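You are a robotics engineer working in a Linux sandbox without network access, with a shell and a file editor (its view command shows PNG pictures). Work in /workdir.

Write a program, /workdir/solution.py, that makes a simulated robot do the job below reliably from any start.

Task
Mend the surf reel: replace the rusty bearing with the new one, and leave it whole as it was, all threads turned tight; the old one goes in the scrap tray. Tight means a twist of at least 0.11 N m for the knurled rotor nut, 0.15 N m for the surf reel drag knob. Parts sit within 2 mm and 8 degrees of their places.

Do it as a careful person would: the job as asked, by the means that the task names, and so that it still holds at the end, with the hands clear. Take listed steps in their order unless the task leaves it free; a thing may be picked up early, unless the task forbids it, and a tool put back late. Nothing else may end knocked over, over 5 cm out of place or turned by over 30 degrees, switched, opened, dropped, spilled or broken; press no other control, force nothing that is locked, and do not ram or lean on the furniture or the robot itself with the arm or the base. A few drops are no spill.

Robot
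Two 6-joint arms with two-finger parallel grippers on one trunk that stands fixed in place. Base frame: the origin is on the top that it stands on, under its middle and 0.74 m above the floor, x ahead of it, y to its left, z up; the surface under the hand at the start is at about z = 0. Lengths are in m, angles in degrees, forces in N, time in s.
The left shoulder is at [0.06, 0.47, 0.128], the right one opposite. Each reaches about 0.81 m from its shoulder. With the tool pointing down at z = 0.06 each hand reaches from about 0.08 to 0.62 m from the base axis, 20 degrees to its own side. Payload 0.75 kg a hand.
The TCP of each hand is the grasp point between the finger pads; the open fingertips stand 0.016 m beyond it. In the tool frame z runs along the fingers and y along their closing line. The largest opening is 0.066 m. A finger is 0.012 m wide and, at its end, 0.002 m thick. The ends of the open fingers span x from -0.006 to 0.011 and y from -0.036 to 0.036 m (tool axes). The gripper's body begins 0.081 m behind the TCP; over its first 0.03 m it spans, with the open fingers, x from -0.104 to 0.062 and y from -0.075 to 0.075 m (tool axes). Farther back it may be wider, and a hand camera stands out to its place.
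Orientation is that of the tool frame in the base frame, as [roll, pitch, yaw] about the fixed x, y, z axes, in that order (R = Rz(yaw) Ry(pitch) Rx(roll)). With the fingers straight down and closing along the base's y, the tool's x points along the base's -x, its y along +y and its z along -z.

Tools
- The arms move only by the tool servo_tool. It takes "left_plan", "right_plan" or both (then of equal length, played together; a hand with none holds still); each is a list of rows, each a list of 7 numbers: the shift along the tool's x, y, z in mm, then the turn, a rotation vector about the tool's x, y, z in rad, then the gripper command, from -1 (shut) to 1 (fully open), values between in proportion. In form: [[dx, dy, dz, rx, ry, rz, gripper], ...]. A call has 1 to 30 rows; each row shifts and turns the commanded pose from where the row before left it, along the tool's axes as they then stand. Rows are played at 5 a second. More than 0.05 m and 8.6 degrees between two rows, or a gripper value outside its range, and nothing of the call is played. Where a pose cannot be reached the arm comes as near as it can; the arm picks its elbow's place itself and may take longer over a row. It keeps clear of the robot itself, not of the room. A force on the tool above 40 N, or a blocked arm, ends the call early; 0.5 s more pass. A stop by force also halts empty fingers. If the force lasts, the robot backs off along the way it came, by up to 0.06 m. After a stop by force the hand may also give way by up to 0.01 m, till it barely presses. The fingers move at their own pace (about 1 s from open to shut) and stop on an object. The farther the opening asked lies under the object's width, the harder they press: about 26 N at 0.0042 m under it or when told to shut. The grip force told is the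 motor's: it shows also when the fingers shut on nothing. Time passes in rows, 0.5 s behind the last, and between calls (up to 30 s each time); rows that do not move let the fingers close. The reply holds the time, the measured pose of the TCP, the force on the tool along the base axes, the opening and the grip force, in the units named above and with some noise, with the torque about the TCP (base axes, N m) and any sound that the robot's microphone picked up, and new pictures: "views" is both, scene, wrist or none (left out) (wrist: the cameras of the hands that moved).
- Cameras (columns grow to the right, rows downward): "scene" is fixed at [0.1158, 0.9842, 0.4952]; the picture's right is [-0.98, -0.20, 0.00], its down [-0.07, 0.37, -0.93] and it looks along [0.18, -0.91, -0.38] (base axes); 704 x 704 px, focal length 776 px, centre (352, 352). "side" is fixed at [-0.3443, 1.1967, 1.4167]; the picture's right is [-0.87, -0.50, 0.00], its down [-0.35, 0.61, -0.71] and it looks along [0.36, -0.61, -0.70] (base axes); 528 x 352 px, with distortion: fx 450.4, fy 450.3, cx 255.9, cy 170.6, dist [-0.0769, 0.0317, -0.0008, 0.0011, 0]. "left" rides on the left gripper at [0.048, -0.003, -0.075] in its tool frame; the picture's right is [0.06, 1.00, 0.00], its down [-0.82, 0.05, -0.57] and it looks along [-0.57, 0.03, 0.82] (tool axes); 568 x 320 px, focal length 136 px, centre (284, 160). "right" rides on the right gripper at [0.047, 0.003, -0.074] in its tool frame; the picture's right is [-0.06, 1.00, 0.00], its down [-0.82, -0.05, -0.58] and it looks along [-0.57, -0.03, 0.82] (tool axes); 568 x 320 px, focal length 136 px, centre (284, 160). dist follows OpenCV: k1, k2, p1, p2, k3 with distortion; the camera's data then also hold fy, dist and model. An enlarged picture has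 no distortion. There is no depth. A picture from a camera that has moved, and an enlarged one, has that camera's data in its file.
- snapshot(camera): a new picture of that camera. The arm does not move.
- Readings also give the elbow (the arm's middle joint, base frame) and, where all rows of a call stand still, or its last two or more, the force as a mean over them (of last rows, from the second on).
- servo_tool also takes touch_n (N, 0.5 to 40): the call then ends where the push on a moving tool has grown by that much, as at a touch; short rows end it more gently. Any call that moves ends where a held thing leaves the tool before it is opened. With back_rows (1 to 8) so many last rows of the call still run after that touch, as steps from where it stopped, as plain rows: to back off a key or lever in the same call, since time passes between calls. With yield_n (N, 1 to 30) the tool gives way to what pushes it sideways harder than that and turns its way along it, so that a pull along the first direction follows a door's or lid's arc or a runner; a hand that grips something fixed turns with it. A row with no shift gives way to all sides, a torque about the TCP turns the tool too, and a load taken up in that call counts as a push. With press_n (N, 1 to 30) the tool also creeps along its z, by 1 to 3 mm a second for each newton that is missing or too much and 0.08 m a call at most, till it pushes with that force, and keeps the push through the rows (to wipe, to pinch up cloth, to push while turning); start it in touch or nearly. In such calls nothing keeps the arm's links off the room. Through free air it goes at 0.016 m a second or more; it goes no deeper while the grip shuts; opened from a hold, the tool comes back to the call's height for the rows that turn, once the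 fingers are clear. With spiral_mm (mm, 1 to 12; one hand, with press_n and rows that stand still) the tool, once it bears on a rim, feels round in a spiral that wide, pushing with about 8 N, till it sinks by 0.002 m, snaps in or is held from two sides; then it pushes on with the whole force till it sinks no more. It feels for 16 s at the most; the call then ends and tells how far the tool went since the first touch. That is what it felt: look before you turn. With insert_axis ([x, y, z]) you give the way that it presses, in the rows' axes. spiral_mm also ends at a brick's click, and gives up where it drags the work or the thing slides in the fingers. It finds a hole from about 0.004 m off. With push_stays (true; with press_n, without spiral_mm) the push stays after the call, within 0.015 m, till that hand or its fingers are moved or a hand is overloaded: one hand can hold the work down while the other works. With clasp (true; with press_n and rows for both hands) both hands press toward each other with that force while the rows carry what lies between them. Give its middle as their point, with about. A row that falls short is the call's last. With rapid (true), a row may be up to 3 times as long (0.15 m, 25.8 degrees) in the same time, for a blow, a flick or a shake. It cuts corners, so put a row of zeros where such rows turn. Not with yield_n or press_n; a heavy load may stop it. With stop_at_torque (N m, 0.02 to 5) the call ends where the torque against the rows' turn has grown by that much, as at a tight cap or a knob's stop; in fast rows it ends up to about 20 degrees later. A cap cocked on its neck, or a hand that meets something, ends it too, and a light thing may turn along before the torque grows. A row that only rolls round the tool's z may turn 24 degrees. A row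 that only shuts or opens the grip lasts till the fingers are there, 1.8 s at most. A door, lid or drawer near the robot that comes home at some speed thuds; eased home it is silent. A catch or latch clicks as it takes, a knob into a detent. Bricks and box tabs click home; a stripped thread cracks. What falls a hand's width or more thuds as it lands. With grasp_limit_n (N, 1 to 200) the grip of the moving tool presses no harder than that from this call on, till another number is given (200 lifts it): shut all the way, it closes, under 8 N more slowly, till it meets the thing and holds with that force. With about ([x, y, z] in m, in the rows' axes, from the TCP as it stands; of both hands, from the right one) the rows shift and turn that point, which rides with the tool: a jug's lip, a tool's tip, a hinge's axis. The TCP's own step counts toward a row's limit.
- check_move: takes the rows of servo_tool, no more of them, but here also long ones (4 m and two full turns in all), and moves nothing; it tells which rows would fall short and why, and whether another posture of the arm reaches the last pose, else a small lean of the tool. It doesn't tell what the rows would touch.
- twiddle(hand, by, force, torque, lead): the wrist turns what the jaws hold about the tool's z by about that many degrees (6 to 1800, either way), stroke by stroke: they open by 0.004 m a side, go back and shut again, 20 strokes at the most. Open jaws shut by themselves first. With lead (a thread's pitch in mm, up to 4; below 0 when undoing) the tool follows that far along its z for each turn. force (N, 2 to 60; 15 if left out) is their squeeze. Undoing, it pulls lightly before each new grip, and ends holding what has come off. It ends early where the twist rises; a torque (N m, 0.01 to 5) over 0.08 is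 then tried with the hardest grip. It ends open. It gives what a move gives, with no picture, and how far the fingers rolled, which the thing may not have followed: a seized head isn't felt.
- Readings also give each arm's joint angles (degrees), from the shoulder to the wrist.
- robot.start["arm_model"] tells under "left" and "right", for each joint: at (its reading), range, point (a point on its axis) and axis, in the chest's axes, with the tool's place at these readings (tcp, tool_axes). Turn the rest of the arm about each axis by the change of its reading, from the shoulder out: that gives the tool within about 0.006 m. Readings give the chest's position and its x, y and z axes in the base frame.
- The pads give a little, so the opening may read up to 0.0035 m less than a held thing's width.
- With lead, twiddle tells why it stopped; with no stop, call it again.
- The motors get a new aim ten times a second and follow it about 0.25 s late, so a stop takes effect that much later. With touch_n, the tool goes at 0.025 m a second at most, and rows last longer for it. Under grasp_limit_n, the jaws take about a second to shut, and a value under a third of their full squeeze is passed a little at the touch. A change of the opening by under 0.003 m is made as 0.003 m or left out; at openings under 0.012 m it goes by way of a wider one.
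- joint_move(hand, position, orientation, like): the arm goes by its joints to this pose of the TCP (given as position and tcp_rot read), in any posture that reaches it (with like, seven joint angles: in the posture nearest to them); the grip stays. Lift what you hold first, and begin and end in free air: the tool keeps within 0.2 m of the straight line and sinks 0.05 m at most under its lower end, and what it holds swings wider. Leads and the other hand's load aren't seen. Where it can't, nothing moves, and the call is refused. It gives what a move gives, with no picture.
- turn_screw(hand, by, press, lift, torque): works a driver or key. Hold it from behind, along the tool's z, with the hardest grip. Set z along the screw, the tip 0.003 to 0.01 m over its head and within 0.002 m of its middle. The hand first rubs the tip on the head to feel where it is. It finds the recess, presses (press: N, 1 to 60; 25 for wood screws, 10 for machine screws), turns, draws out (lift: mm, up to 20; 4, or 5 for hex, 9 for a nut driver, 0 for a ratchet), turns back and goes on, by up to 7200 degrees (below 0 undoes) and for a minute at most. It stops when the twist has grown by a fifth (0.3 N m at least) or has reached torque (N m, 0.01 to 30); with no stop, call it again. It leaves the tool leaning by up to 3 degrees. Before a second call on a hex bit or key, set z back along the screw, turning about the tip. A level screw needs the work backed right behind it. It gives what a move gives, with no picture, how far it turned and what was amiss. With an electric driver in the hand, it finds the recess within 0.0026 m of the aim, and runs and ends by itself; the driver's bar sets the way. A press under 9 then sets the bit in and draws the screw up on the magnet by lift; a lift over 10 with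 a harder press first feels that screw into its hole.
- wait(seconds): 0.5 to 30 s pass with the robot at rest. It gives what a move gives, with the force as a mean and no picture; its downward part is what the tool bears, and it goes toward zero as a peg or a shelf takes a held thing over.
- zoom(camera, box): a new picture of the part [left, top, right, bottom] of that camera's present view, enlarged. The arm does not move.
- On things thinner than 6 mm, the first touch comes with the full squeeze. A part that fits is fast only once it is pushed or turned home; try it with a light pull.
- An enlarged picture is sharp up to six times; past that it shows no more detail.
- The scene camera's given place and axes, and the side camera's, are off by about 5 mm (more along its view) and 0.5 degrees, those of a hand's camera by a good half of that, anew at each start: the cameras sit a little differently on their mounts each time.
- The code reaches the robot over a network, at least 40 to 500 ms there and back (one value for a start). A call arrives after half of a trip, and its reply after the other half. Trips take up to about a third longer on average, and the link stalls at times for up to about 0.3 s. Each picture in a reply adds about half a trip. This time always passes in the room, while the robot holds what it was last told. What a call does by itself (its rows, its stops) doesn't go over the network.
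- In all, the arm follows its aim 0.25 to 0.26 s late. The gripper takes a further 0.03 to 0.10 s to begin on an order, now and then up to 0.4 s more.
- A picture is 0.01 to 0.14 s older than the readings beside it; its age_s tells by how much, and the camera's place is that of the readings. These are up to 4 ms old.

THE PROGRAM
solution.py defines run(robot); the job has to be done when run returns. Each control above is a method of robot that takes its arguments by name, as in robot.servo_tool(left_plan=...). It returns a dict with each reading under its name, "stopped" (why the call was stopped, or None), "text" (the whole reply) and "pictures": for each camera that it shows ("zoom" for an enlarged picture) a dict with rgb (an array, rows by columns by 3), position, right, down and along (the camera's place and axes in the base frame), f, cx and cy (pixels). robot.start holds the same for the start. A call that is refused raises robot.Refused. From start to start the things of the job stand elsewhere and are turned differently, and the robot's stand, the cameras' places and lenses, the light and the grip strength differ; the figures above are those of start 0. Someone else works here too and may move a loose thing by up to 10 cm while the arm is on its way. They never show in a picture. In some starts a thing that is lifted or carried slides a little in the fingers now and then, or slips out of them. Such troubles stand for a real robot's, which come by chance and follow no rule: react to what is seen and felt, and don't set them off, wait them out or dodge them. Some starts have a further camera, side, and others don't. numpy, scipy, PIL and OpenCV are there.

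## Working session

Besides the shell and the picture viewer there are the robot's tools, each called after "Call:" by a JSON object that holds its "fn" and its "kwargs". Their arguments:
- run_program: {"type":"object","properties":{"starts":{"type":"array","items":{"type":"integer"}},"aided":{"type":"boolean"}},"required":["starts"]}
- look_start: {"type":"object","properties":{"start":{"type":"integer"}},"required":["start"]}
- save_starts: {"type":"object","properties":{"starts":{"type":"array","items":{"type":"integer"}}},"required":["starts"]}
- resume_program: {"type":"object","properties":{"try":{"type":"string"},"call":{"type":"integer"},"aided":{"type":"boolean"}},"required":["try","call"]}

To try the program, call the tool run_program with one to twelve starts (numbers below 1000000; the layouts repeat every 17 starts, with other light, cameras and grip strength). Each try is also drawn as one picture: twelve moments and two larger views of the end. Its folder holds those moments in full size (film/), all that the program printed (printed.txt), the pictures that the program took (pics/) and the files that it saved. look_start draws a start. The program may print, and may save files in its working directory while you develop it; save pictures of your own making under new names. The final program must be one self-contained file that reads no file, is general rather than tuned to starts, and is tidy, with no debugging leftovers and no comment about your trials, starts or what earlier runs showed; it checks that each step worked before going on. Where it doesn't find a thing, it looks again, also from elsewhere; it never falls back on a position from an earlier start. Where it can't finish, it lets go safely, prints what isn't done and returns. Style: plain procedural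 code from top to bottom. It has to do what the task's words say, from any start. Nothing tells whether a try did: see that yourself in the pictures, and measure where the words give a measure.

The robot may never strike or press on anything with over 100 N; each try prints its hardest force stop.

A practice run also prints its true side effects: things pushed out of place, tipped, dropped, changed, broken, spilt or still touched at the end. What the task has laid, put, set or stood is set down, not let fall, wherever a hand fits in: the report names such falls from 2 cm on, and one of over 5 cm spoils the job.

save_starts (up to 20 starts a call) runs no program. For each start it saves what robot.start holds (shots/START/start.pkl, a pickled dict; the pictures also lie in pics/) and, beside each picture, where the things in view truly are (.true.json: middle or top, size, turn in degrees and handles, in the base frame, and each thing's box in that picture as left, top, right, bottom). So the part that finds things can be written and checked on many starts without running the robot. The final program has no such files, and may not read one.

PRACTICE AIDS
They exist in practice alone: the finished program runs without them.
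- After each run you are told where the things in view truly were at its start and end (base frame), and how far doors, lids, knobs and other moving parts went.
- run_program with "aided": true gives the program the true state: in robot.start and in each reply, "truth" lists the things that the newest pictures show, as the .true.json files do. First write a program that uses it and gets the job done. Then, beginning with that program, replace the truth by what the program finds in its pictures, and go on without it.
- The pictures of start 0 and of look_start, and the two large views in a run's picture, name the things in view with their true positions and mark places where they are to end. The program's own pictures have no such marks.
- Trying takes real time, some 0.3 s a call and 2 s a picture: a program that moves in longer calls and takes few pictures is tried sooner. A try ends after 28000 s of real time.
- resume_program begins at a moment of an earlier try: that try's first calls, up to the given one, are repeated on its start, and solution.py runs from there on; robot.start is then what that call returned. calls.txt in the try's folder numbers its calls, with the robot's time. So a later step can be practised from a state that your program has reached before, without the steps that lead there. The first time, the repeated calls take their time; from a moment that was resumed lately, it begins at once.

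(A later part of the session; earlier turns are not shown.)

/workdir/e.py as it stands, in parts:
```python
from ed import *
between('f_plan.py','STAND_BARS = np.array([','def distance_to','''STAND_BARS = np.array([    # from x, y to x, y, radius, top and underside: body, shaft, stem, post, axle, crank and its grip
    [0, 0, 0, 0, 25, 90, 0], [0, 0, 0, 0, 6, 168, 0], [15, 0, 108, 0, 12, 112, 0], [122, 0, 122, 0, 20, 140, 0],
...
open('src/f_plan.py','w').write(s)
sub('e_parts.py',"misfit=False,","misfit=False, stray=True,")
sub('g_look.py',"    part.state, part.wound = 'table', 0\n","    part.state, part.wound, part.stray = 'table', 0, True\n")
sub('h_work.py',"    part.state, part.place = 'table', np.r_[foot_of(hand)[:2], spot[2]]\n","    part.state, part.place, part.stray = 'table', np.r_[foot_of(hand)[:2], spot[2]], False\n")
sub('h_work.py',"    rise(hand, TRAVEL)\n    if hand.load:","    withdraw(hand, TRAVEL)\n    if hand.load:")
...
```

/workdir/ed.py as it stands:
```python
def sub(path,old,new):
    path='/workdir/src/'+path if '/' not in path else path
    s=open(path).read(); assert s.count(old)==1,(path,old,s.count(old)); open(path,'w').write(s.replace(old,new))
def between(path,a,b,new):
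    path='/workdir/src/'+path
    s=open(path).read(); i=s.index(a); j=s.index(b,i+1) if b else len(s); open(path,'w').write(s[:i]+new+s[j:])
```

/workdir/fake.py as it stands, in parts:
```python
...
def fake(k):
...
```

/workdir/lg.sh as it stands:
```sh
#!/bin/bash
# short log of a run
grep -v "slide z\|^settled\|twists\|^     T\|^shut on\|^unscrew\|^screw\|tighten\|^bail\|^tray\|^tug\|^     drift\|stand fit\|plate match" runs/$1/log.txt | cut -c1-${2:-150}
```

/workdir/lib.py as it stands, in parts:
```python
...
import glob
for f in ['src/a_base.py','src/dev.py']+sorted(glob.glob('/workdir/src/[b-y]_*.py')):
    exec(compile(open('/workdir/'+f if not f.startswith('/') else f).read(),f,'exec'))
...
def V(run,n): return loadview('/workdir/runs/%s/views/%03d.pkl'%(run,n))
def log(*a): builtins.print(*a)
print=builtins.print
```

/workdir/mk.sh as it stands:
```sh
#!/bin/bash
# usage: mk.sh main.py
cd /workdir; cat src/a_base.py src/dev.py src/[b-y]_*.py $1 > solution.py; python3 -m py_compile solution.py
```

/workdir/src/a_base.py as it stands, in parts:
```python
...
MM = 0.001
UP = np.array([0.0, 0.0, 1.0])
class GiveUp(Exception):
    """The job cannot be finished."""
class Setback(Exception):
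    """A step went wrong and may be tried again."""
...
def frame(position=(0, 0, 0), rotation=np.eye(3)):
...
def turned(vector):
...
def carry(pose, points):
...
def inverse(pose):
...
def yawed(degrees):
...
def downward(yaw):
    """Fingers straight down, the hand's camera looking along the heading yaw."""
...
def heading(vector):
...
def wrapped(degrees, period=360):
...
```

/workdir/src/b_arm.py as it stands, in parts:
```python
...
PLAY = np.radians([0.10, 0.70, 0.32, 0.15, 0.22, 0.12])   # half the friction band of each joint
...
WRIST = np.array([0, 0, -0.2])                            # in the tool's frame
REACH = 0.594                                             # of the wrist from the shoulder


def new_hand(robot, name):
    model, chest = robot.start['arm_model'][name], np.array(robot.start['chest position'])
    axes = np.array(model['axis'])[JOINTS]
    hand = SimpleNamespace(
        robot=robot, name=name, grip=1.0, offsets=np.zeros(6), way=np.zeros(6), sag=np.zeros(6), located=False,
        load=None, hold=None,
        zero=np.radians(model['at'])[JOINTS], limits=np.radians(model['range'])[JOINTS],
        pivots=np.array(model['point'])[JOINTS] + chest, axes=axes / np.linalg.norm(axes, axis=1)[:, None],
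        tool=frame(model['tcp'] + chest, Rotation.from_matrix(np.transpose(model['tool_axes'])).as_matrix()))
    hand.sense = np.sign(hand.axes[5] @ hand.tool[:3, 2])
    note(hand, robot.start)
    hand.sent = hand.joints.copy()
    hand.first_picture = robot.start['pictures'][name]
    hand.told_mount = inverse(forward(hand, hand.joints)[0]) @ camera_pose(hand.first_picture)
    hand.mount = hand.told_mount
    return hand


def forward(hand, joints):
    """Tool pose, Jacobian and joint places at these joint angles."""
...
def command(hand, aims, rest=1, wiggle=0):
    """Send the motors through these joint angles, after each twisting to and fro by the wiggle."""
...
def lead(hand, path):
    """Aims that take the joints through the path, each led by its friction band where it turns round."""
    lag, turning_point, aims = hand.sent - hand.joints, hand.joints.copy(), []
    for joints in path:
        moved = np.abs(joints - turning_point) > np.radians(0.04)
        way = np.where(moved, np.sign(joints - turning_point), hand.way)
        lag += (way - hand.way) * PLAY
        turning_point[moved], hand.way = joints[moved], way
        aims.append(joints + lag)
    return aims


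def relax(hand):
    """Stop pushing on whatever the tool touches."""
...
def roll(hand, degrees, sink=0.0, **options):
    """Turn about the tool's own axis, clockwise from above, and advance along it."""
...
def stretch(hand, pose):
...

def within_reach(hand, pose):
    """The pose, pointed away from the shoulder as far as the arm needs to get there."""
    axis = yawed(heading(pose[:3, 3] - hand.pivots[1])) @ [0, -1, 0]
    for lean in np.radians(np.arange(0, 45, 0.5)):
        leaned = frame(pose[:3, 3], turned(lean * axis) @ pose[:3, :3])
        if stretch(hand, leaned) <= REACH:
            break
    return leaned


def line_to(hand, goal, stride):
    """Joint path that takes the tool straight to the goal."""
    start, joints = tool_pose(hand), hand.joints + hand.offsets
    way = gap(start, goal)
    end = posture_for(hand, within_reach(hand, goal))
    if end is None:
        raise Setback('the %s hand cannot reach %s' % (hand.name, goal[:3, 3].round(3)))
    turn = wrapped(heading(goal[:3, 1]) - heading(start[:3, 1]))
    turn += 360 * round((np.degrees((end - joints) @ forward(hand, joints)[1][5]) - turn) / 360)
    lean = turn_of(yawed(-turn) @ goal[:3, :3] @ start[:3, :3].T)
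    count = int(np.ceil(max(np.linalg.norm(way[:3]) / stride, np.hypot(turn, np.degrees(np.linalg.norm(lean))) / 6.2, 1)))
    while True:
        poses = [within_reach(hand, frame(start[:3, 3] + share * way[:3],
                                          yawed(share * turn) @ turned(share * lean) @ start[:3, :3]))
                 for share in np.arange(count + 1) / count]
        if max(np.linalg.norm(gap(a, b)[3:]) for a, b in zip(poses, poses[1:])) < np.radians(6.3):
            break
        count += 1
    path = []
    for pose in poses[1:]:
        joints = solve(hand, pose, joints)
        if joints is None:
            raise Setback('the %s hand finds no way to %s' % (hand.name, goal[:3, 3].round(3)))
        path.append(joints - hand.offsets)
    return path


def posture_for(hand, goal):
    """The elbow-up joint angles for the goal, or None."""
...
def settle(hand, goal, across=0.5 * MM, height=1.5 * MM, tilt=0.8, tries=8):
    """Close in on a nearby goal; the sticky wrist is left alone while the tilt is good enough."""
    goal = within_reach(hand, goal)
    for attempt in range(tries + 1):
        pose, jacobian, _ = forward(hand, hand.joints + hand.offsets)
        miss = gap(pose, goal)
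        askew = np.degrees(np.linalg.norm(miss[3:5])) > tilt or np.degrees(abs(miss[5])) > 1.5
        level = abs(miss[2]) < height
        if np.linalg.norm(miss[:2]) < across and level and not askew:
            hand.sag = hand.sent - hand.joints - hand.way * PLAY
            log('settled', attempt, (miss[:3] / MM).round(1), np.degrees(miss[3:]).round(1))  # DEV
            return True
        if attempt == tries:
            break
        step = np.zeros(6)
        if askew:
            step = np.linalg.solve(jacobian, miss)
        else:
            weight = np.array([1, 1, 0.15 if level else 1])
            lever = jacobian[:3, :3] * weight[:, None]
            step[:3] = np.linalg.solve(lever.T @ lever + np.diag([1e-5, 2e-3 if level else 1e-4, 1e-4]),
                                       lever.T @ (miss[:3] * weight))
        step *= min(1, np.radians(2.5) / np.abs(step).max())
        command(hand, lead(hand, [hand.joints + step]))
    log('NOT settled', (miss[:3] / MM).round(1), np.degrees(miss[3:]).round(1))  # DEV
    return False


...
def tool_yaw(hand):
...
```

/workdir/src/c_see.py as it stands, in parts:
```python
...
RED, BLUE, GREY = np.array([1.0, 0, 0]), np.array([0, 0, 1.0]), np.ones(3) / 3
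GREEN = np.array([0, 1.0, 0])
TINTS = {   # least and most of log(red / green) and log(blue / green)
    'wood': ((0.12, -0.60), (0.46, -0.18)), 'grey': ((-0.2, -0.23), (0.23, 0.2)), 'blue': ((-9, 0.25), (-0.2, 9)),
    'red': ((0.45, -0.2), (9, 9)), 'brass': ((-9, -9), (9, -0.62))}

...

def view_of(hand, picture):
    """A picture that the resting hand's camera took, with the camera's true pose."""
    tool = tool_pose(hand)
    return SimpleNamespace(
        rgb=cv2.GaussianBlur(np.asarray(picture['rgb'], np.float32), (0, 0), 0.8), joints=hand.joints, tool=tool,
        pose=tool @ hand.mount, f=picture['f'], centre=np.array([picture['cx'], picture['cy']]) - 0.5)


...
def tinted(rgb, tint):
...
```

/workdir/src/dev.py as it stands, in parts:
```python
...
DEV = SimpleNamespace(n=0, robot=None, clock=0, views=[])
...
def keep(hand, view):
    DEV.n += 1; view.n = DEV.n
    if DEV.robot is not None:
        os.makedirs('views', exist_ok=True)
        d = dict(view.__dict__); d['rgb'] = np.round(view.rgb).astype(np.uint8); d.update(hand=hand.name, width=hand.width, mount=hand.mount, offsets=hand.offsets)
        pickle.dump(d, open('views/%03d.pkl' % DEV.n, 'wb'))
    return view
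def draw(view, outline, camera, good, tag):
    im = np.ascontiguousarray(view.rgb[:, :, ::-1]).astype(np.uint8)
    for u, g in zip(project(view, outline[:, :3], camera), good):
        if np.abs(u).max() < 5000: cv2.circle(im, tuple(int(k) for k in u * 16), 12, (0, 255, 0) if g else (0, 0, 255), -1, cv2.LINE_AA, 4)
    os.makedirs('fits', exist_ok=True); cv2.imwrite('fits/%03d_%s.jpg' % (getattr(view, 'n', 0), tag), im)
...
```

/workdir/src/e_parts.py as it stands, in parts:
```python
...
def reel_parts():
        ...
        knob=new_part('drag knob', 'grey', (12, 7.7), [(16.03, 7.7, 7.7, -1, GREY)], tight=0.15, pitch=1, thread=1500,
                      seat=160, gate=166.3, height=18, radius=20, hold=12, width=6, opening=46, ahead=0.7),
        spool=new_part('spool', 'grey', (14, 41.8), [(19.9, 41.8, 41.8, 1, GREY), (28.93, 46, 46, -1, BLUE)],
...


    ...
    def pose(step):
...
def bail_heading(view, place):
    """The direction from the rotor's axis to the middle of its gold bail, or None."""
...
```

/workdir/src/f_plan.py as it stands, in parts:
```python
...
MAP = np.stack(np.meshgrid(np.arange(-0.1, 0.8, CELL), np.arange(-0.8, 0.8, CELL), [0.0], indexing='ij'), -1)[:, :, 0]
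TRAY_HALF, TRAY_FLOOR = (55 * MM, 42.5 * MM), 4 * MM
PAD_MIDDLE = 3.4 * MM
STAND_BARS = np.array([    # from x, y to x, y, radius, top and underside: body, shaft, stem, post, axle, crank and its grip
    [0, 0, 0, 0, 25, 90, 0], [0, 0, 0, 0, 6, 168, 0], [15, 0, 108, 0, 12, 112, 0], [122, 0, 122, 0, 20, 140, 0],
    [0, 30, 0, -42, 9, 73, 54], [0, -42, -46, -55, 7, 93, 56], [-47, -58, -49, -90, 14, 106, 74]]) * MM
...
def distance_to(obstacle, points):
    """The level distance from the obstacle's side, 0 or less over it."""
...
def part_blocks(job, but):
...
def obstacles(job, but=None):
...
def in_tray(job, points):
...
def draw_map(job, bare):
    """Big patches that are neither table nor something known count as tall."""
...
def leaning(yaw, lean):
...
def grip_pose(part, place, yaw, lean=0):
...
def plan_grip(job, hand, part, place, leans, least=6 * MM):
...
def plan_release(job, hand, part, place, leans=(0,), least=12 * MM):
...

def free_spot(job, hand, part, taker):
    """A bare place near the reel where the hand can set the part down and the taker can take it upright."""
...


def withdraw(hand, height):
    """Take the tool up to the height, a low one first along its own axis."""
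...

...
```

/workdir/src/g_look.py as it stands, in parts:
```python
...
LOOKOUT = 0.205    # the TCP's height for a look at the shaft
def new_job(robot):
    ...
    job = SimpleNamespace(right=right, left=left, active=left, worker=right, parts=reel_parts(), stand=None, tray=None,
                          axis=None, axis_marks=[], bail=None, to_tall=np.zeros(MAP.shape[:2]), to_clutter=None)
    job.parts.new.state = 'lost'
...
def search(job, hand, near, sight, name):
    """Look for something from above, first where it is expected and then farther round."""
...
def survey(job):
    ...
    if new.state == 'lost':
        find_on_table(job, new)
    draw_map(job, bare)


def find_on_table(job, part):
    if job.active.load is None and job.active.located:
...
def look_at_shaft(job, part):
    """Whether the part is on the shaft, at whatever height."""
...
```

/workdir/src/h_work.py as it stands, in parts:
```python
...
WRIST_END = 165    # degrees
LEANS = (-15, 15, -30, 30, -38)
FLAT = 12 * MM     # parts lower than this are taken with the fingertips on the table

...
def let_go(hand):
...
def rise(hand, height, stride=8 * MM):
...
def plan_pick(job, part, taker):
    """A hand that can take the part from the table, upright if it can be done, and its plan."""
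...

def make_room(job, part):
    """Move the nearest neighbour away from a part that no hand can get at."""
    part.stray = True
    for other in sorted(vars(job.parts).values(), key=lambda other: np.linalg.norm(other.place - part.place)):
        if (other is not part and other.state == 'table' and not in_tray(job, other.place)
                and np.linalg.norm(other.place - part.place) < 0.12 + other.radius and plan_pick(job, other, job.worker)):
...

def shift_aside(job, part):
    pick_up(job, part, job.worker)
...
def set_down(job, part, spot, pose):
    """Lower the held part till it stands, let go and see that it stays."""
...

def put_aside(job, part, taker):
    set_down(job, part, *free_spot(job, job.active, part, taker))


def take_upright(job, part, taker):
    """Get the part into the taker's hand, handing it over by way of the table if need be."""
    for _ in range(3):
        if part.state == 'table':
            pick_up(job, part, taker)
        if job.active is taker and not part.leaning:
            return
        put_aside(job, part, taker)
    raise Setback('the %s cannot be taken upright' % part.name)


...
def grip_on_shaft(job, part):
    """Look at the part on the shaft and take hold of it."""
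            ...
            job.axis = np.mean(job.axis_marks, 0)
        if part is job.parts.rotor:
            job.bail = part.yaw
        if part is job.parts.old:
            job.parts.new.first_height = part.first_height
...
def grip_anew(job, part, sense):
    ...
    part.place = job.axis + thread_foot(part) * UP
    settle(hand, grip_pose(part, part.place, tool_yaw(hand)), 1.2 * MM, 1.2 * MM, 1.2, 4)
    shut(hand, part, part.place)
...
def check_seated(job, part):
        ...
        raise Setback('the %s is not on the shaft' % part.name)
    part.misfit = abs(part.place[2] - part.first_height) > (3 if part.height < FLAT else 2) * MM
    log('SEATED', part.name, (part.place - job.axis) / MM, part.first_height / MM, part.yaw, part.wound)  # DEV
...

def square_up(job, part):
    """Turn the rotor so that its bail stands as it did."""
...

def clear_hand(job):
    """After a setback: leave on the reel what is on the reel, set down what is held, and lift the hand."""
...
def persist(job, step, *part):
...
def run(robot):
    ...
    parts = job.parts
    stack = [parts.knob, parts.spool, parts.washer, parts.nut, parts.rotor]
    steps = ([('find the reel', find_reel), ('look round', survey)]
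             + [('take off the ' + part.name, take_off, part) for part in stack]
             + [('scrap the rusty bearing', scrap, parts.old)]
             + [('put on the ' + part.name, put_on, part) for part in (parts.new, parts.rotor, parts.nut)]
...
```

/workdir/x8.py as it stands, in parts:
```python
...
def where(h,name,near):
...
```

View /workdir/v/m.png

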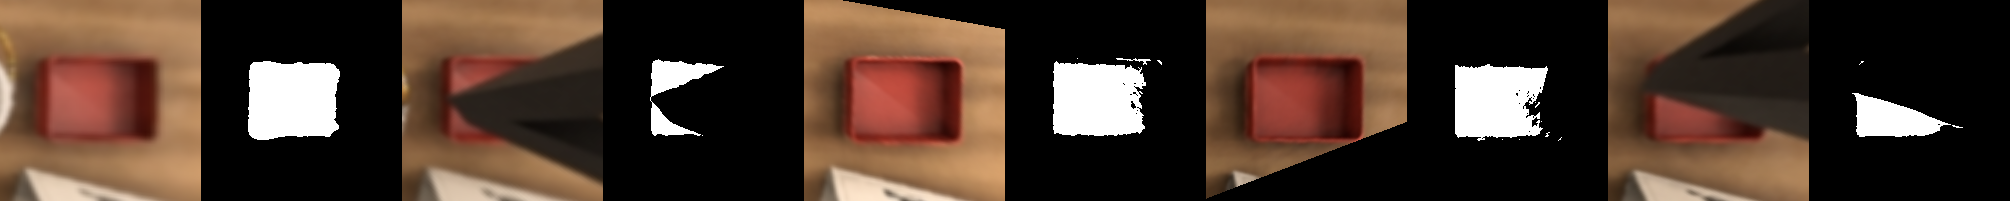

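```bash
cd /workdir && cat > t.py <<'E'
exec(open('lib.py').read())
rows=[]
for s in range(17):
    d=pickle.load(open('shots/%d/start.pkl'%s,'rb'))
    for h in ('left','right'):
        rgb=cv2.GaussianBlur(np.asarray(d['pictures'][h]['rgb'],np.float32),(0,0),1.5)
        lg=np.log(rgb+8); sh=lg[...,::2]-lg[...,1:2]
        w=tinted(rgb,'wood')
        fing=sh[290:315,np.r_[150:180,390:420]].reshape(-1,2)
        rows.append([s,w.mean(),*np.median(sh[w],0),*np.std(sh[w],0),np.median(rgb[w][:,1]),*np.median(fing,0)])
rows=np.array(rows); print(rows[:8].round(2)); print(rows.min(0).round(2),rows.max(0).round(2),rows.mean(0).round(3),sep='\n')
print(np.corrcoef(rows[:,[2,3,7,8]].T).round(2))
d=pickle.load(open('shots/0/start.pkl','rb'))
h=new_hand(SimpleNamespace(start=d),'left')
print(np.degrees(h.limits).round(0)); print(h.pivots, np.degrees(h.zero))
for r,z,lean in ((.3,.34,0),(.4,.34,0),(.42,.34,0),(.45,.3,0),(.5,.245,0),(.5,.34,20),(.2,.34,0),(.55,.1,0)):
    g=frame([0.06+r,0.47,z],leaning(0,lean)); j=posture_for(h,g)
    if j is not None:
        p=forward(h,j)[2]; f=p[4]-p[2]
        print(r,z,lean,np.degrees(j).round(1),round(stretch(h,g),3),np.linalg.norm(p[2]-p[1]).round(4),np.linalg.norm(f).round(4),np.degrees(np.arccos(f@g[:3,2]/np.linalg.norm(f))).round(1), (p[4]-carry(g,WRIST)).round(4))
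import re
for s in (0,11,14,1,2,4,5,6,7,9):
    t=open('runs/039_start%d/log.txt'%s).read()
    n=int(re.search(r'look round.*view=(\d+)',t).group(1)); st=re.search(r'^stand \[(.*?)\] (\S+)',t,re.M)
    ax=np.array(st.group(1).split(),float); v=V('039_start%d'%s,n)
    b=bail_heading(v,ax+82*MM*UP); print(s, b and round(wrapped(b-float(st.group(2))),1))
cv2.imwrite('v/m.png',np.hstack([cv2.imread('runs/039_start9/fits/%03d_knob.jpg'%n) for n in (63,68,69)]))
E
python3 t.py
```

```text
[[  0.     0.42   0.27  -0.38   0.04   0.05  93.32   0.06  -0.1 ]
 [  0.     0.24   0.24  -0.36   0.03   0.06  70.08   0.03  -0.08]
 [  1.     0.42   0.21  -0.31   0.03   0.05 143.2    0.02  -0.03]
 [  1.     0.35   0.25  -0.31   0.03   0.04 100.66   0.04  -0.02]
 [  2.     0.41   0.26  -0.38   0.04   0.06  97.1    0.07  -0.1 ]
 [  2.     0.23   0.25  -0.34   0.03   0.04  89.58   0.04  -0.06]
 [  3.     0.45   0.29  -0.34   0.03   0.05 109.04   0.11  -0.07]
 [  3.     0.34   0.24  -0.33   0.03   0.04  94.47   0.03  -0.05]]
[ 0.    0.23  0.19 -0.4   0.02  0.04 70.08 -0.02 -0.12]
[ 16.     0.45   0.32  -0.27   0.04   0.06 151.7    0.12   0.01]
[  8.      0.352   0.244  -0.34    0.03    0.047 100.221   0.04   -0.06 ]
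[[ 1.   -0.8   0.96 -0.78]
 [-0.8   1.   -0.77  0.97]
 [ 0.96 -0.77  1.   -0.78]
 [-0.78  0.97 -0.78  1.  ]]
[[-175.  175.]
 [-104.   70.]
 [   2.  178.]
 [-175.  175.]
 [-105.  126.]
 [-175.  175.]]
[[0.0599 0.47   0.0799]
 [0.0599 0.47   0.1279]
 [0.1288 0.3511 0.4012]
 [0.2199 0.194  0.4851]
 [0.2654 0.1155 0.527 ]
 [0.2646 0.1168 0.4223]] [ 59.9   15.48  49.71   0.03 115.67  59.65]
0.3 0.34 0 [  0.   -7.5  76.7   0.  110.9  -0. ] 0.51 0.3059 0.3 110.8 [ 0.0001  0.     -0.0003]
0.4 0.34 0 [  0.   14.5  48.4   0.  117.1  -0. ] 0.574 0.3059 0.3 117.0 [ 0.0001  0.     -0.0003]
0.42 0.34 0 [  0.   20.7  38.8   0.  120.5  -0. ] 0.588 0.3059 0.3 120.5 [ 0.0001  0.     -0.0003]
0.45 0.3 0 [  0.   23.9  42.2   0.  114.   -0. ] 0.584 0.3059 0.3 113.9 [ 0.0001  0.     -0.0003]
0.5 0.245 0 [ -0.   34.3  35.7   0.  110.   -0. ] 0.592 0.3059 0.3 110.0 [ 0.0001  0.     -0.0003]
0.2 0.34 0 [  0.  -25.7  93.    0.  112.7  -0. ] 0.458 0.3059 0.3 112.7 [ 0.0001  0.     -0.0003]
0.55 0.1 0 [-0.  43.7 47.1  0.  89.3 -0. ] 0.576 0.3059 0.3 89.2 [ 0.0001  0.     -0.0003]
bail 76 77 177.0
0 179.6
bail 68 68 -178.0
11 -175.6
bail 68 68 -168.0
14 -175.2
bail 70 70 -175.0
1 -176.5
bail 70 70 176.0
2 178.9
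bail 72 72 -175.0
4 -175.3
bail 71 71 178.0
5 178.5
bail 70 70 -178.0
6 -177.6
bail 73 73 179.0
7 179.4
bail 70 70 178.0
9 179.4
```

View /workdir/v/m.png

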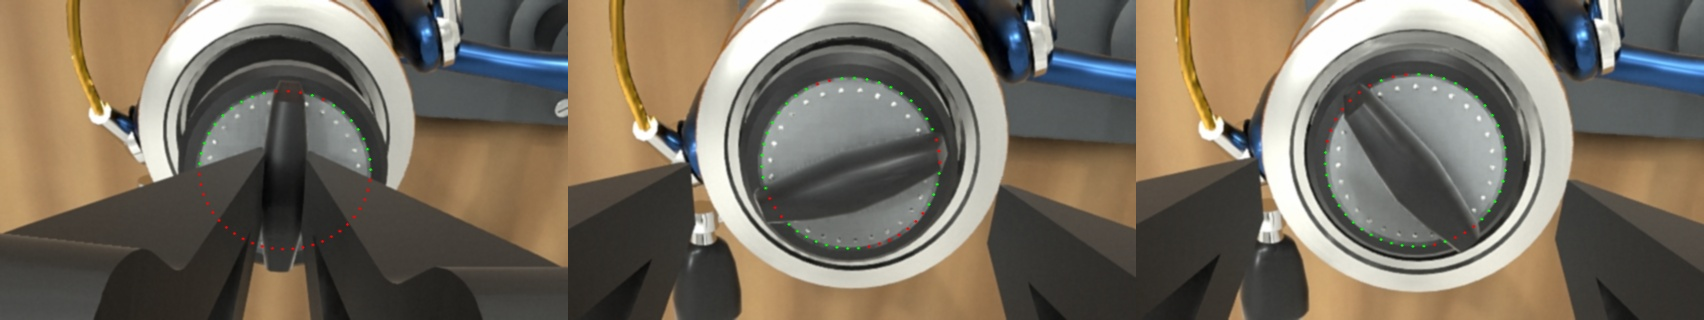

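```bash
cd /workdir && for s in 2 6 4 11 0 5 14; do echo "-- $s: $(grep '^stand \[' runs/039_start$s/log.txt | cut -c1-50)"; awk '/^=== take off the rotor  /{f=1} f&&/T reel rotor/{print; c++} f&&/^bail/{print; exit}' runs/039_start$s/log.txt | tr '\n' ' '; awk '/^=== square/{f=1} f&&/T reel rotor/{print; c++} f&&/^bail/{print; exit}' runs/039_start$s/log.txt | tr '\n' ' '; echo; done; cat fake.py
```

```text
-- 2: stand [0.2395 0.0242 0.    ] -2.9214635832111298 l
     T reel rotor [0.225, 0.02, 0.114] -90.0 0 bail 65 65 176.0      T reel rotor [0.225, 0.021, 0.114] -90.0 0 bail 59 59 176.0 
-- 6: stand [ 0.2883 -0.0816  0.    ] -0.412035981186944
     T reel rotor [0.275, -0.08, 0.114] -90.0 0 bail 64 64 -179.0      T reel rotor [0.275, -0.081, 0.114] -90.0 0 bail 58 58 -179.0 
-- 4: stand [ 0.2861 -0.0809  0.    ] 0.3111198198960637
     T reel rotor [0.276, -0.075, 0.114] -110.0 0 bail 67 67 161.0      T reel rotor [0.276, -0.075, 0.114] -110.0 0 bail 59 59 160.0 
-- 11: stand [ 0.2898 -0.03    0.    ] -2.392261925718901
     T reel rotor [0.276, -0.028, 0.114] -99.0 0 bail 63 63 169.0      T reel rotor [0.275, -0.027, 0.114] -99.0 0 bail 56 56 169.0 
-- 0: stand [0.2445 0.0226 0.    ] -2.5501062849677463 l
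     T reel rotor [0.225, 0.02, 0.114] -90.0 0 bail 66 66 176.0 
-- 5: stand [0.2403 0.0234 0.    ] -0.5102129721911601 l
     T reel rotor [0.225, 0.02, 0.114] -90.0 0 bail 66 66 178.0 
-- 14: stand [0.1813 0.0144 0.    ] 7.209325859816127 rig
     T reel rotor [0.196, 0.007, 0.114] 22.0 0 bail 74 74 -61.0 
exec(open('/workdir/lib.py').read())
import json
class R: pass
def fake(k):
    r=R(); r.start=pickle.load(open('/workdir/shots/%d/start.pkl'%k,'rb'))
    job=new_job(r); T={}
    for f in glob.glob('/workdir/shots/%d/pics/*.true.json'%k):
        d=json.load(open(f)); d=d['things'] if isinstance(d,dict) else d
        for t in d: T[t['name']]=t
    L=[(.24,.02,.229,-.115),(.29,-.18,.482,-.169),(.24,.02,.253,-.124),(.29,-.08,.354,-.172),(.29,-.08,.34,.004),(.24,.02,.367,-.12),(.29,-.08,.116,-.021),(.29,.02,.425,-.065),(.19,-.08,.172,-.167),(.29,.02,.3,-.123),(.19,-.08,.177,-.246),(.29,-.03,.225,-.113),(.24,-.08,.192,-.004),(.24,-.08,.235,.001),(.19,.02,.11,-.193),(.19,.02,.196,-.172),(.19,-.03,.122,-.27)][k]
    job.stand=frame([L[0],L[1],0]); job.axis=job.stand[:3,3]; job.worker=job.left if L[1]>0 else job.right; job.active=job.worker
    job.tray=frame([L[0],L[1]+.19,0],yawed(90))
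    for p in vars(job.parts).values(): p.place=job.axis+p.seat*UP
    job.parts.new.state='table'; job.parts.new.place=np.array([L[2],L[3],0])
    lf=T.get('leaflet') or dict(centre=[.53,L[1]+.29,.13],yaw=-90); c=lf['centre']
    tall=distance_to(block(frame([c[0],c[1],0],yawed(lf['yaw'])),(.21,.096)),MAP)<=0
    tall|=(MAP[...,1]<-.6)|(MAP[...,0]>.68)
    job.to_tall=distances(tall)
    known=np.min([distance_to(o,MAP) for o in obstacles(job)],0)<.01
    job.to_clutter=distances(tall|known|in_tray(job,MAP)); job.leaf=c
    return job
```

```bash
cd /workdir && python3 - <<'E'
from ed import *
# white balance
sub('a_base.py',"    hand.mount = hand.told_mount\n","    hand.mount, hand.balance = hand.told_mount, white_balance(hand.first_picture)\n")
sub('a_base.py',"load=None, hold=None,","load=None, hold=None, play=PLAY,")
sub('c_see.py',"def view_of(",'''def white_balance(picture):
    """The gains of the colour channels that give the table top its usual colour."""
    rgb = cv2.GaussianBlur(np.asarray(picture['rgb'], np.float32), (0, 0), 1.5)
    logs = np.log(rgb[tinted(rgb, 'wood')] + 8)
    return np.exp(WOOD - np.median(logs - logs[:, 1:2], 0)).astype(np.float32) if len(logs) > 2000 else np.float32(1)


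def view_of(''')
sub('c_see.py',"GREEN = np.array([0, 1.0, 0])\n","GREEN = np.array([0, 1.0, 0])\nWOOD = np.array([0.245, 0, -0.34])    # log(channel / green)\n")
sub('c_see.py',"cv2.GaussianBlur(np.asarray(picture['rgb'], np.float32), (0, 0), 0.8), joints=hand.joints, tool=tool,\n        pose=","cv2.GaussianBlur(np.asarray(picture['rgb'], np.float32), (0, 0), 0.8) * hand.balance, joints=hand.joints,\n        tool=tool, pose=")
sub('c_see.py',"'red': ((0.45, -0.2), (9, 9))","'red': ((0.45, -0.25), (9, 9))")
sub('dev.py',"np.round(view.rgb).astype(np.uint8)","np.round(view.rgb).clip(0, 255).astype(np.uint8)")
sub('dev.py',"view.rgb[:, :, ::-1]).astype","view.rgb[:, :, ::-1]).clip(0, 255).astype")
# wrist limit
between('b_arm.py','def within_reach(','def line_to(','''def within_reach(hand, pose):
    """The pose, pointed away from the shoulder as far as the arm's length and its wrist need to get there."""
    axis = yawed(heading(pose[:3, 3] - hand.pivots[1])) @ [0, -1, 0]
    for lean in np.radians(np.arange(0, 45, 0.5)):
        leaned = frame(pose[:3, 3], turned(lean * axis) @ pose[:3, :3])
        length = stretch(hand, leaned)
        along = leaned[:3, 2] @ (carry(leaned, WRIST) - hand.pivots[1]) / length
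        if length <= REACH and np.arccos(along) - np.arccos(length / ARM_LENGTH) < WRIST_BEND:
            break
    return leaned


''')
sub('a_base.py',"REACH = 0.594                                             # of the wrist from the shoulder\n","ARM_LENGTH, REACH = 0.606, 0.594                          # from the shoulder to the wrist\nWRIST_BEND = np.radians(119)\n")
# friction band learning
sub('b_arm.py',"lag += (way - hand.way) * PLAY","lag += (way - hand.way) * hand.play")
sub('b_arm.py',"hand.way * PLAY","hand.way * hand.play")
sub('b_arm.py','''        command(hand, lead(hand, [hand.joints + step]))
''','''        wanted, way = hand.joints + step, hand.way
        command(hand, lead(hand, [wanted]))
        overshoot = (hand.joints - wanted) * hand.way * (hand.way * way < 0)
        hand.play = np.clip(hand.play - np.where(overshoot > 0, 0.3, 0.1) * overshoot, 0.4 * PLAY, 1.2 * PLAY)
        log('     step', np.degrees(step[:3]).round(2), np.degrees(overshoot[:3]).round(2), np.degrees(hand.play).round(2))  # DEV
''')
# bail
sub('h_work.py','''        if part is job.parts.rotor:
            job.bail = part.yaw
''','')
between('h_work.py','def square_up(','def clear_hand(','''def note_bail(job, part):
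    """See how the rotor stands before the nut can take it round."""
    if not look_at_shaft(job, part):
        raise Setback('the bail is not to be seen')
    job.bail = part.yaw


def square_up(job, part):
    """Turn the rotor so that its bail stands as it did."""
    for _ in range(4):
        check_seated(job, part)
        if abs(wrapped(part.yaw - job.bail)) < 3.5:
            return
        grip_on_shaft(job, part)
        roll(job.worker, wrapped(part.yaw - job.bail))
        relax(job.worker)
        let_go(job.worker)
        rise(job.worker, LOOKOUT)
    raise Setback('the bail does not stand as it did')


''')
sub('h_work.py','''    stack = [parts.knob, parts.spool, parts.washer, parts.nut, parts.rotor]
''','')
sub('h_work.py','''             + [('take off the ' + part.name, take_off, part) for part in stack]
''','''             + [('take off the ' + part.name, take_off, part) for part in (parts.knob, parts.spool, parts.washer)]
             + [('look at the bail', note_bail, parts.rotor)]
             + [('take off the ' + part.name, take_off, part) for part in (parts.nut, parts.rotor)]
''')
sub('h_work.py',"tool_yaw(hand)), 1.2 * MM, 1.2 * MM, 1.2, 4)","tool_yaw(hand)), 1.2 * MM, 1.5 * MM, 1.2, 10)")
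sub('e_parts.py',"radius=20, hold=12,","radius=20, hold=12.5,")
sub('h_work.py',"> (3 if part.height < FLAT else 2) * MM","> (3 if part.radius < 25 * MM else 2) * MM")
E
sed -i 's/\\|^     drift/\\|^     step/' lg.sh
cat > t.py <<'E'
exec(open('fake.py').read())
import time
for k in range(17):
    job=fake(k); t0=time.time(); new=job.parts.new
    if k in (14,15): job.worker=job.right
    for p in vars(job.parts).values():
        if p is not new: p.state='held'
    spots=MAP.reshape(-1,3)
    space=np.minimum(job.to_clutter.ravel()+5*MM,np.min([distance_to(o,spots) for o in obstacles(job,new)],0))
    reach=np.array([np.linalg.norm((spots-a.pivots[1])[:,:2],axis=1) for a in (job.left,job.right)]).max(0)
    ok=[s for s in spots[(space>32*MM)&(reach<.585)&(spots[:,0]>.1)] if all(plan_grip(job,h,new,s,(0,),12*MM) for h in (job.left,job.right))]
    w=job.worker
    up=plan_grip(job,w,new,new.place,(0,)); tray=plan_grip(job,w,new,job.tray[:3,3]+TRAY_FLOOR*UP,(0,-15,15))
    print(k,job.axis[:2],w.name,'new',bool(up),'tray',bool(tray),len(ok),' '.join('%d,%d'%(round(s[0]*100),round(s[1]*100)) for s in ok[::max(1,len(ok)//9)]))
E
python3 t.py
```

```text
0 [0.24 0.02] left new False tray True 54 11,-11 11,2 11,8 12,-1 12,7 13,4 13,10 14,7 15,8
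1 [ 0.29 -0.18] right new False tray True 217 11,-11 12,-9 13,-8 14,-6 15,-3 16,0 17,3 18,6 20,-9 22,-8
2 [0.24 0.02] left new False tray True 53 11,-11 11,1 11,6 11,11 12,3 12,8 13,4 13,9 14,6 15,6 16,9
3 [ 0.29 -0.08] right new True tray True 216 11,-11 12,-9 13,-7 14,-5 15,-2 16,1 17,4 18,7 20,-1
4 [ 0.29 -0.08] right new True tray True 215 11,-11 12,-10 13,-10 14,-9 15,-7 16,-5 17,-3 18,-1 19,4 21,2
5 [0.24 0.02] left new False tray True 54 11,-11 11,2 11,8 12,-1 12,7 13,4 13,10 14,7 15,8
6 [ 0.29 -0.08] right new True tray True 163 11,-11 12,6 14,-9 15,4 16,6 17,3 18,0 19,0 20,4 34,1
7 [0.29 0.02] left new False tray True 163 11,-11 11,8 12,3 13,-2 14,-6 15,-9 15,9 16,10 18,4 21,9
8 [ 0.19 -0.08] right new False tray True 50 11,1 12,2 24,1 27,2 28,4 29,2 30,1 30,6 31,5 32,5
9 [0.29 0.02] left new False tray True 162 11,-11 11,8 12,3 13,-1 14,-5 15,-8 15,10 17,-10 18,5
10 [ 0.19 -0.08] right new True tray True 9 11,1 11,2 11,3 12,0 12,1 12,2 13,1 14,1 15,1
11 [ 0.29 -0.03] right new False tray False 193 11,-11 11,11 12,9 13,7 14,7 15,7 16,9 18,-3 19,5 22,7
12 [ 0.24 -0.08] right new True tray True 104 11,-11 11,1 12,-11 12,0 12,11 13,0 13,11 14,3 15,5 32,1
13 [ 0.24 -0.08] right new False tray True 112 11,-11 11,2 12,-9 12,3 13,-7 13,5 14,-2 14,10 15,7 18,1
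14 [0.19 0.02] right new True tray False 8 11,9 11,10 11,11 12,10 12,11 25,-8 26,-7 27,-7
15 [0.19 0.02] right new True tray False 8 11,9 11,10 11,11 12,10 12,11 26,-7 27,-7 39,-1
16 [ 0.19 -0.03] right new True tray False 19 11,4 11,6 11,8 12,6 13,6 15,6 24,6 26,6 27,6 28,6Traceback (most recent call last):
  File "<stdin>", line 3, in <module>
  File "/workdir/ed.py", line 3, in sub
    s=open(path).read(); assert s.count(old)==1,(path,old,s.count(old)); open(path,'w').write(s.replace(old,new))
                                ^^^^^^^^^^^^^^^
AssertionError: ('/workdir/src/a_base.py', '    hand.mount = hand.told_mount\n', 0)
```

```bash
cd /workdir && python3 - <<'E'
from ed import *
# white balance
sub('b_arm.py',"    hand.mount = hand.told_mount\n","    hand.mount, hand.balance = hand.told_mount, white_balance(hand.first_picture)\n")
sub('b_arm.py',"load=None, hold=None,","load=None, hold=None, play=PLAY,")
sub('c_see.py',"def view_of(",'''def white_balance(picture):
    """The gains of the colour channels that give the table top its usual colour."""
    rgb = cv2.GaussianBlur(np.asarray(picture['rgb'], np.float32), (0, 0), 1.5)
    logs = np.log(rgb[tinted(rgb, 'wood')] + 8)
    return np.exp(WOOD - np.median(logs - logs[:, 1:2], 0)).astype(np.float32) if len(logs) > 2000 else np.float32(1)


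def view_of(''')
sub('c_see.py',"GREEN = np.array([0, 1.0, 0])\n","GREEN = np.array([0, 1.0, 0])\nWOOD = np.array([0.245, 0, -0.34])    # log(channel / green)\n")
sub('c_see.py',"cv2.GaussianBlur(np.asarray(picture['rgb'], np.float32), (0, 0), 0.8), joints=hand.joints, tool=tool,\n        pose=","cv2.GaussianBlur(np.asarray(picture['rgb'], np.float32), (0, 0), 0.8) * hand.balance, joints=hand.joints,\n        tool=tool, pose=")
sub('c_see.py',"'red': ((0.45, -0.2), (9, 9))","'red': ((0.45, -0.25), (9, 9))")
sub('dev.py',"np.round(view.rgb).astype(np.uint8)","np.round(view.rgb).clip(0, 255).astype(np.uint8)")
sub('dev.py',"view.rgb[:, :, ::-1]).astype","view.rgb[:, :, ::-1]).clip(0, 255).astype")
# wrist limit
between('b_arm.py','def within_reach(','def line_to(','''def within_reach(hand, pose):
    """The pose, pointed away from the shoulder as far as the arm's length and its wrist need to get there."""
    axis = yawed(heading(pose[:3, 3] - hand.pivots[1])) @ [0, -1, 0]
    for lean in np.radians(np.arange(0, 45, 0.5)):
        leaned = frame(pose[:3, 3], turned(lean * axis) @ pose[:3, :3])
        length = stretch(hand, leaned)
        along = leaned[:3, 2] @ (carry(leaned, WRIST) - hand.pivots[1]) / length
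        if length <= REACH and np.arccos(along) - np.arccos(length / ARM_LENGTH) < WRIST_BEND:
            break
    return leaned


''')
sub('b_arm.py',"REACH = 0.594                                             # of the wrist from the shoulder\n","ARM_LENGTH, REACH = 0.606, 0.594                          # from the shoulder to the wrist\nWRIST_BEND = np.radians(119)\n")
# friction band learning
sub('b_arm.py',"lag += (way - hand.way) * PLAY","lag += (way - hand.way) * hand.play")
sub('b_arm.py',"hand.joints - hand.way * PLAY","hand.joints - hand.way * hand.play")
sub('b_arm.py','''        command(hand, lead(hand, [hand.joints + step]))
''','''        wanted, way = hand.joints + step, hand.way
        command(hand, lead(hand, [wanted]))
        overshoot = (hand.joints - wanted) * hand.way * (hand.way * way < 0)
        hand.play = np.clip(hand.play - np.where(overshoot > 0, 0.3, 0.1) * overshoot, 0.4 * PLAY, 1.2 * PLAY)
        log('     step', np.degrees(step[:3]).round(2), np.degrees(overshoot[:3]).round(2), np.degrees(hand.play).round(2))  # DEV
''')
# bail
sub('h_work.py','''        if part is job.parts.rotor:
            job.bail = part.yaw
''','')
between('h_work.py','def square_up(','def clear_hand(','''def note_bail(job, part):
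    """See how the rotor stands before the nut can take it round."""
    if not look_at_shaft(job, part):
        raise Setback('the bail is not to be seen')
    job.bail = part.yaw


def square_up(job, part):
    """Turn the rotor so that its bail stands as it did."""
    for _ in range(4):
        check_seated(job, part)
        if abs(wrapped(part.yaw - job.bail)) < 3.5:
            return
        grip_on_shaft(job, part)
        roll(job.worker, wrapped(part.yaw - job.bail))
        relax(job.worker)
        let_go(job.worker)
        rise(job.worker, LOOKOUT)
    raise Setback('the bail does not stand as it did')


''')
sub('h_work.py','''    stack = [parts.knob, parts.spool, parts.washer, parts.nut, parts.rotor]
''','')
sub('h_work.py','''             + [('take off the ' + part.name, take_off, part) for part in stack]
''','''             + [('take off the ' + part.name, take_off, part) for part in (parts.knob, parts.spool, parts.washer)]
             + [('look at the bail', note_bail, parts.rotor)]
             + [('take off the ' + part.name, take_off, part) for part in (parts.nut, parts.rotor)]
''')
sub('h_work.py',"tool_yaw(hand)), 1.2 * MM, 1.2 * MM, 1.2, 4)","tool_yaw(hand)), 1.2 * MM, 1.5 * MM, 1.2, 10)")
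sub('e_parts.py',"radius=20, hold=12,","radius=20, hold=12.5,")
sub('h_work.py',"> (3 if part.height < FLAT else 2) * MM","> (3 if part.radius < 25 * MM else 2) * MM")
E
cat > t.py <<'E'
exec(open('fake.py').read())
for k in (14,15,16,11):
    job=fake(k); new=job.parts.new
    job.worker=job.right
    for p in vars(job.parts).values():
        if p is not new: p.state='held'
    spots=MAP.reshape(-1,3)
    space=np.minimum(job.to_clutter.ravel()+5*MM,np.min([distance_to(o,spots) for o in obstacles(job,new)],0))
    reach=np.array([np.linalg.norm((spots-a.pivots[1])[:,:2],axis=1) for a in (job.left,job.right)])
    tm=job.tray[:3,3]+TRAY_FLOOR*UP
    print(k,job.leaf,[(h.name,[l for l in (0,-15,15,-30,30,-38,38,45) if plan_grip(job,h,new,tm,(l,))]) for h in (job.left,job.right)])
    ok=[s for s in spots[(space>32*MM)&(reach[1]<.585)&(reach[0]<.68)&(spots[:,0]>.1)] if plan_grip(job,job.right,new,s,(0,),12*MM) and plan_grip(job,job.left,new,s,(0,-15,15,-30,30),12*MM)]
    print(len(ok),' '.join('%d,%d'%(round(s[0]*100),round(s[1]*100)) for s in ok[::max(1,len(ok)//22)]))
E
python3 t.py
```

```text
14 [0.402, 0.313, 0.133] [('left', [0, -15, 15, -30, 30]), ('right', [])]
79 11,9 12,10 22,-16 23,-17 23,-14 24,-16 24,-13 25,-16 25,-12 26,-17 26,-13 26,-10 27,-16 27,-13 27,-10 28,-17 28,-14 28,-10 29,-12 30,-16 30,-13 31,-16 31,-11 32,-11 33,-10 35,-9 42,-10
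15 [0.414, 0.419, 0.133] [('left', [0, -15, 15, -30, 30]), ('right', [])]
89 11,9 12,10 24,-13 25,-15 26,-17 26,-12 27,-17 27,-13 27,-9 28,-15 28,-10 29,-11 30,-14 31,-16 31,-10 32,-10 35,-14 39,-7 41,-5 42,-2 43,-3 45,-8 47,-6
16 [0.439, 0.343, 0.133] [('left', [0, -15, 15, -30, 30]), ('right', [-30])]
22 11,4 11,5 11,6 11,7 11,8 12,5 12,6 12,7 13,6 14,6 15,6 23,6 24,6 25,6 26,6 26,7 27,6 27,7 28,6 43,-4 47,-7 47,-6
11 [0.458, 0.364, 0.133] [('left', [0, 15, -30, 30]), ('right', [])]
253 11,-20 11,-9 11,3 12,-18 12,-7 12,4 13,-17 13,-6 13,5 14,-15 14,-4 14,7 15,-12 15,-1 15,10 16,-5 16,6 17,-5 17,6 18,-1 18,10 19,8 21,4
```

```bash
cd /workdir && python3 - <<'E'
from ed import *
between('f_plan.py','def free_spot(','def withdraw(','''def bare_spots(job, part, limits):
    """Places with room for the part within the limits (hand, reach), the handiest first."""
    spots = MAP.reshape(-1, 3)
    space = np.minimum(job.to_clutter.ravel() + 5 * MM, np.min([distance_to(obstacle, spots) for obstacle in obstacles(job, part)], 0))
    for other in part_blocks(job, part):
        space = np.minimum(space, distance_to(other, spots) - 15 * MM * (other.top < 0.08))
    fit, costs = (space > part.radius + 20 * MM) & (spots[:, 0] > 0.105), np.linalg.norm(spots - job.axis, axis=1)
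    for hand, limit in limits:
        reach = np.linalg.norm((spots - hand.pivots[1])[:, :2], axis=1)
        fit &= (reach > 0.22) & (reach < limit)
        costs += 2 * np.maximum(reach - 0.45, 0) + np.maximum(0.14 - spots[:, 0], 0)
    kept_clear = [other.place for other in vars(job.parts).values() if other.state == 'table' and other.stray and other is not part]
    if limits[0][0] is limits[1][0] and job.handover is not None:
        kept_clear.append(job.handover)
    for place in kept_clear:
        costs += 5 * np.maximum(0.13 + part.radius - np.linalg.norm(spots - place, axis=1), 0)
    return spots[fit][np.argsort(costs[fit])][:500]


def handover_spot(job):
    """A place where either hand can take a bearing upright, or None."""
    hands, part = (job.left, job.right), job.parts.new
    return next((spot for spot in bare_spots(job, part, [(hand, 0.585) for hand in hands])
                 if all(plan_grip(job, hand, part, spot, (0,), 14 * MM) for hand in hands)), None)


def free_spot(job, hand, part, taker):
    """A place where the hand can set the part down and the taker can take it, and the hand's pose there; or None."""
    ways = [(0.585, (0,))] + ([(0.68, LEANS[:4])] if part is job.parts.old else [])
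    for limit, leans in ways:
        for spot in bare_spots(job, part, [(hand, 0.72 if part.leaning else 0.585), (taker, limit)]):
            plan = plan_release(job, hand, part, spot)
            if plan and plan_grip(job, taker, part, spot, leans, 12 * MM):
                return spot, plan[0]
    return None


''')
sub('f_plan.py',"PAD_MIDDLE = 3.4 * MM\n","PAD_MIDDLE = 3.4 * MM\nLEANS = (-15, 15, -30, 30, -38)\n")
sub('h_work.py',"LEANS = (-15, 15, -30, 30, -38)\n","")
sub('g_look.py',"axis=None, axis_marks=[], bail=None, to_tall","axis=None, axis_marks=[], bail=None, handover=None,\n                          to_tall")
sub('g_look.py','''        find_on_table(job, new)
    draw_map(job, bare)
''','''        find_on_table(job, new)
    draw_map(job, bare)
    job.handover = handover_spot(job)
    log('handover', job.handover)  # DEV
''')
between('h_work.py','def make_room(','def shift_aside(','''def make_room(job, part, place):
    """Move the nearest other part away from a place where the hands need room for this one."""
    for other in sorted(vars(job.parts).values(), key=lambda other: np.linalg.norm(other.place - place)):
        if (other is not part and other.state == 'table' and not in_tray(job, other.place)
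                and np.linalg.norm(other.place - place) < 0.12 + other.radius and plan_pick(job, other, job.worker)):
            persist(job, shift_aside, other)
            return
    raise GiveUp('the hands have no room for the ' + part.name)


''')
sub('h_work.py',"        make_room(job, part)\n","        part.stray = True\n        make_room(job, part, part.place)\n")
between('h_work.py','def put_aside(','def take_upright(','''def put_aside(job, part, taker):
    """Set the held part down where the taker can get it; failing that, anywhere, and clear a place between the hands."""
    hand = job.active
    found = free_spot(job, hand, part, taker)
    if found:
        set_down(job, part, *found)
    elif hand is taker:
        raise GiveUp('there is no room on the table for the ' + part.name)
    else:
        put_aside(job, part, hand)
        make_room(job, part, job.axis if job.handover is None else job.handover)


''')
E
cat > t.py <<'E'
exec(open('fake.py').read())
import time
for k in (0,1,5,7,10,11,14,15,16):
    job=fake(k); P=job.parts; t0=time.time()
    if k in (14,15): job.worker=job.active=job.right
    job.handover=handover_spot(job); w=job.worker; o=job.left if w is job.right else job.right
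    out=[]
    def hold(h,p): h.hold=inverse(grip_pose(p,np.zeros(3),0))@frame([0,0,0],downward(0))
    for p in (P.knob,P.spool,P.washer,P.nut,P.rotor):
        p.state='held'; hold(w,p)
        if p in (P.knob,P.rotor): p.yaw=0
        f=free_spot(job,w,p,w); p.state,p.place,p.stray='table',f[0],False
        if p.yaw is not None: p.yaw=heading(f[1][:3,1])-90
        out.append(f[0])
    P.old.state='held'; hold(w,P.old); hold(o,P.new)
    a=free_spot(job,w,P.old,o); b=free_spot(job,o,P.new,w)
    fmt=lambda s:'%d,%d'%(round(s[0]*100),round(s[1]*100))
    print(k,w.name,'ho',job.handover is not None and fmt(job.handover),'|',*map(fmt,out),'| old',a and fmt(a[0]),'new',b and fmt(b[0]),[bool(plan_pick(job,p,w)) and plan_pick(job,p,w)[3] for p in (P.rotor,P.nut,P.washer,P.spool,P.knob)],round(time.time()-t0))
E
python3 t.py
```

```text
0 left ho 11,5 | 34,13 35,23 15,19 15,25 25,35 | old 14,3 new 14,3 [0, 0, 0, 0, 0] 2
1 right ho 16,-3 | 35,-29 16,-19 29,-33 42,-30 37,-40 | old 16,-3 new 16,-3 [0, 0, 0, 0, False] 2
5 left ho 11,5 | 33,12 13,21 33,19 33,25 25,35 | old 14,3 new 14,3 [0, 0, 0, 0, 0] 2
7 left ho 16,2 | 19,17 18,26 12,16 29,31 35,40 | old 18,2 new 18,2 [0, 0, 0, 0, 0] 1
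10 right ho False | 31,-18 40,-18 32,-25 31,-31 42,-30 | old 14,1 new 14,1 [0, 0, 0, 0, 0] 2
11 right ho 16,-3 | 37,-15 34,-23 42,-20 26,-25 44,-30 | old 15,1 new 18,-3 [0, 0, 0, 0, 0] 1
14 right ho False | 25,-9 33,-12 25,-16 30,-20 42,-21 | old 11,9 new 11,9 [0, 0, 0, 0, 0] 2
15 right ho False | 33,-11 36,-19 27,-8 31,-26 25,-35 | old 11,9 new 11,9 [0, 0, 0, 0, 0] 2
16 right ho False | 25,-14 34,-14 25,-21 31,-22 41,-25 | old 15,6 new 15,6 [0, 0, 0, 0, 0] 2
```

```bash
cd /workdir && python3 - <<'E'
from ed import *
sub('f_plan.py','''    """A place where either hand can take a bearing upright, or None."""
    hands, part = (job.left, job.right), job.parts.new
''','''    """A place where either hand can take a bearing upright once the reel is stripped, or None."""
    hands, part = (job.left, job.right), job.parts.new
    job = SimpleNamespace(**{**vars(job), 'parts': SimpleNamespace(new=part)})
''')
E
python3 t.py | cut -c1-100
./mk.sh empty.py; python3 - <<'E'
exec(open('/workdir/fake.py').read())
job=fake(7); print(job.left.balance, job.right.balance, view_of(job.left, job.left.first_picture).rgb.dtype)
g=within_reach(job.left,frame([.3045,.129,.34],downward(-65))); print(np.degrees(posture_for(job.left,g)))
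E
```

```text
0 left ho 14,4 | 34,13 13,20 33,20 33,26 25,35 | old 14,3 new 14,3 [0, 0, 0, 0, 0] 1
1 right ho 16,-3 | 35,-29 16,-19 29,-33 42,-30 37,-40 | old 16,-3 new 16,-3 [0, 0, 0, 0, False] 2
5 left ho 14,4 | 33,12 13,20 33,19 33,25 25,35 | old 14,3 new 14,3 [0, 0, 0, 0, 0] 1
7 left ho 18,2 | 19,17 18,26 12,15 29,31 35,40 | old 18,2 new 18,2 [0, 0, 0, 0, 0] 1
10 right ho 14,1 | 31,-18 40,-18 32,-25 31,-31 42,-30 | old 14,1 new 14,1 [0, 0, 0, 0, 0] 1
11 right ho 18,-3 | 37,-15 34,-23 42,-20 26,-25 44,-30 | old 15,1 new 18,-3 [0, 0, 0, 0, 0] 1
14 right ho 26,-7 | 26,-22 38,-18 33,-24 22,-29 31,-35 | old 26,-7 new 26,-7 [0, 0, 0, 0, 0] 1
15 right ho 26,-7 | 38,-16 34,-24 28,-29 42,-22 36,-36 | old 11,9 new 26,-7 [0, 0, 0, 0, 0] 1
16 right ho 15,6 | 25,-14 34,-14 25,-21 31,-22 41,-25 | old 15,6 new 15,6 [0, 0, 0, 0, 0] 1
[0.9468 1.     1.0595] [1.0248 1.     0.9982] float32
[ 54.3693  19.3026  41.0848  -0.0048 118.655  -10.6842]
```

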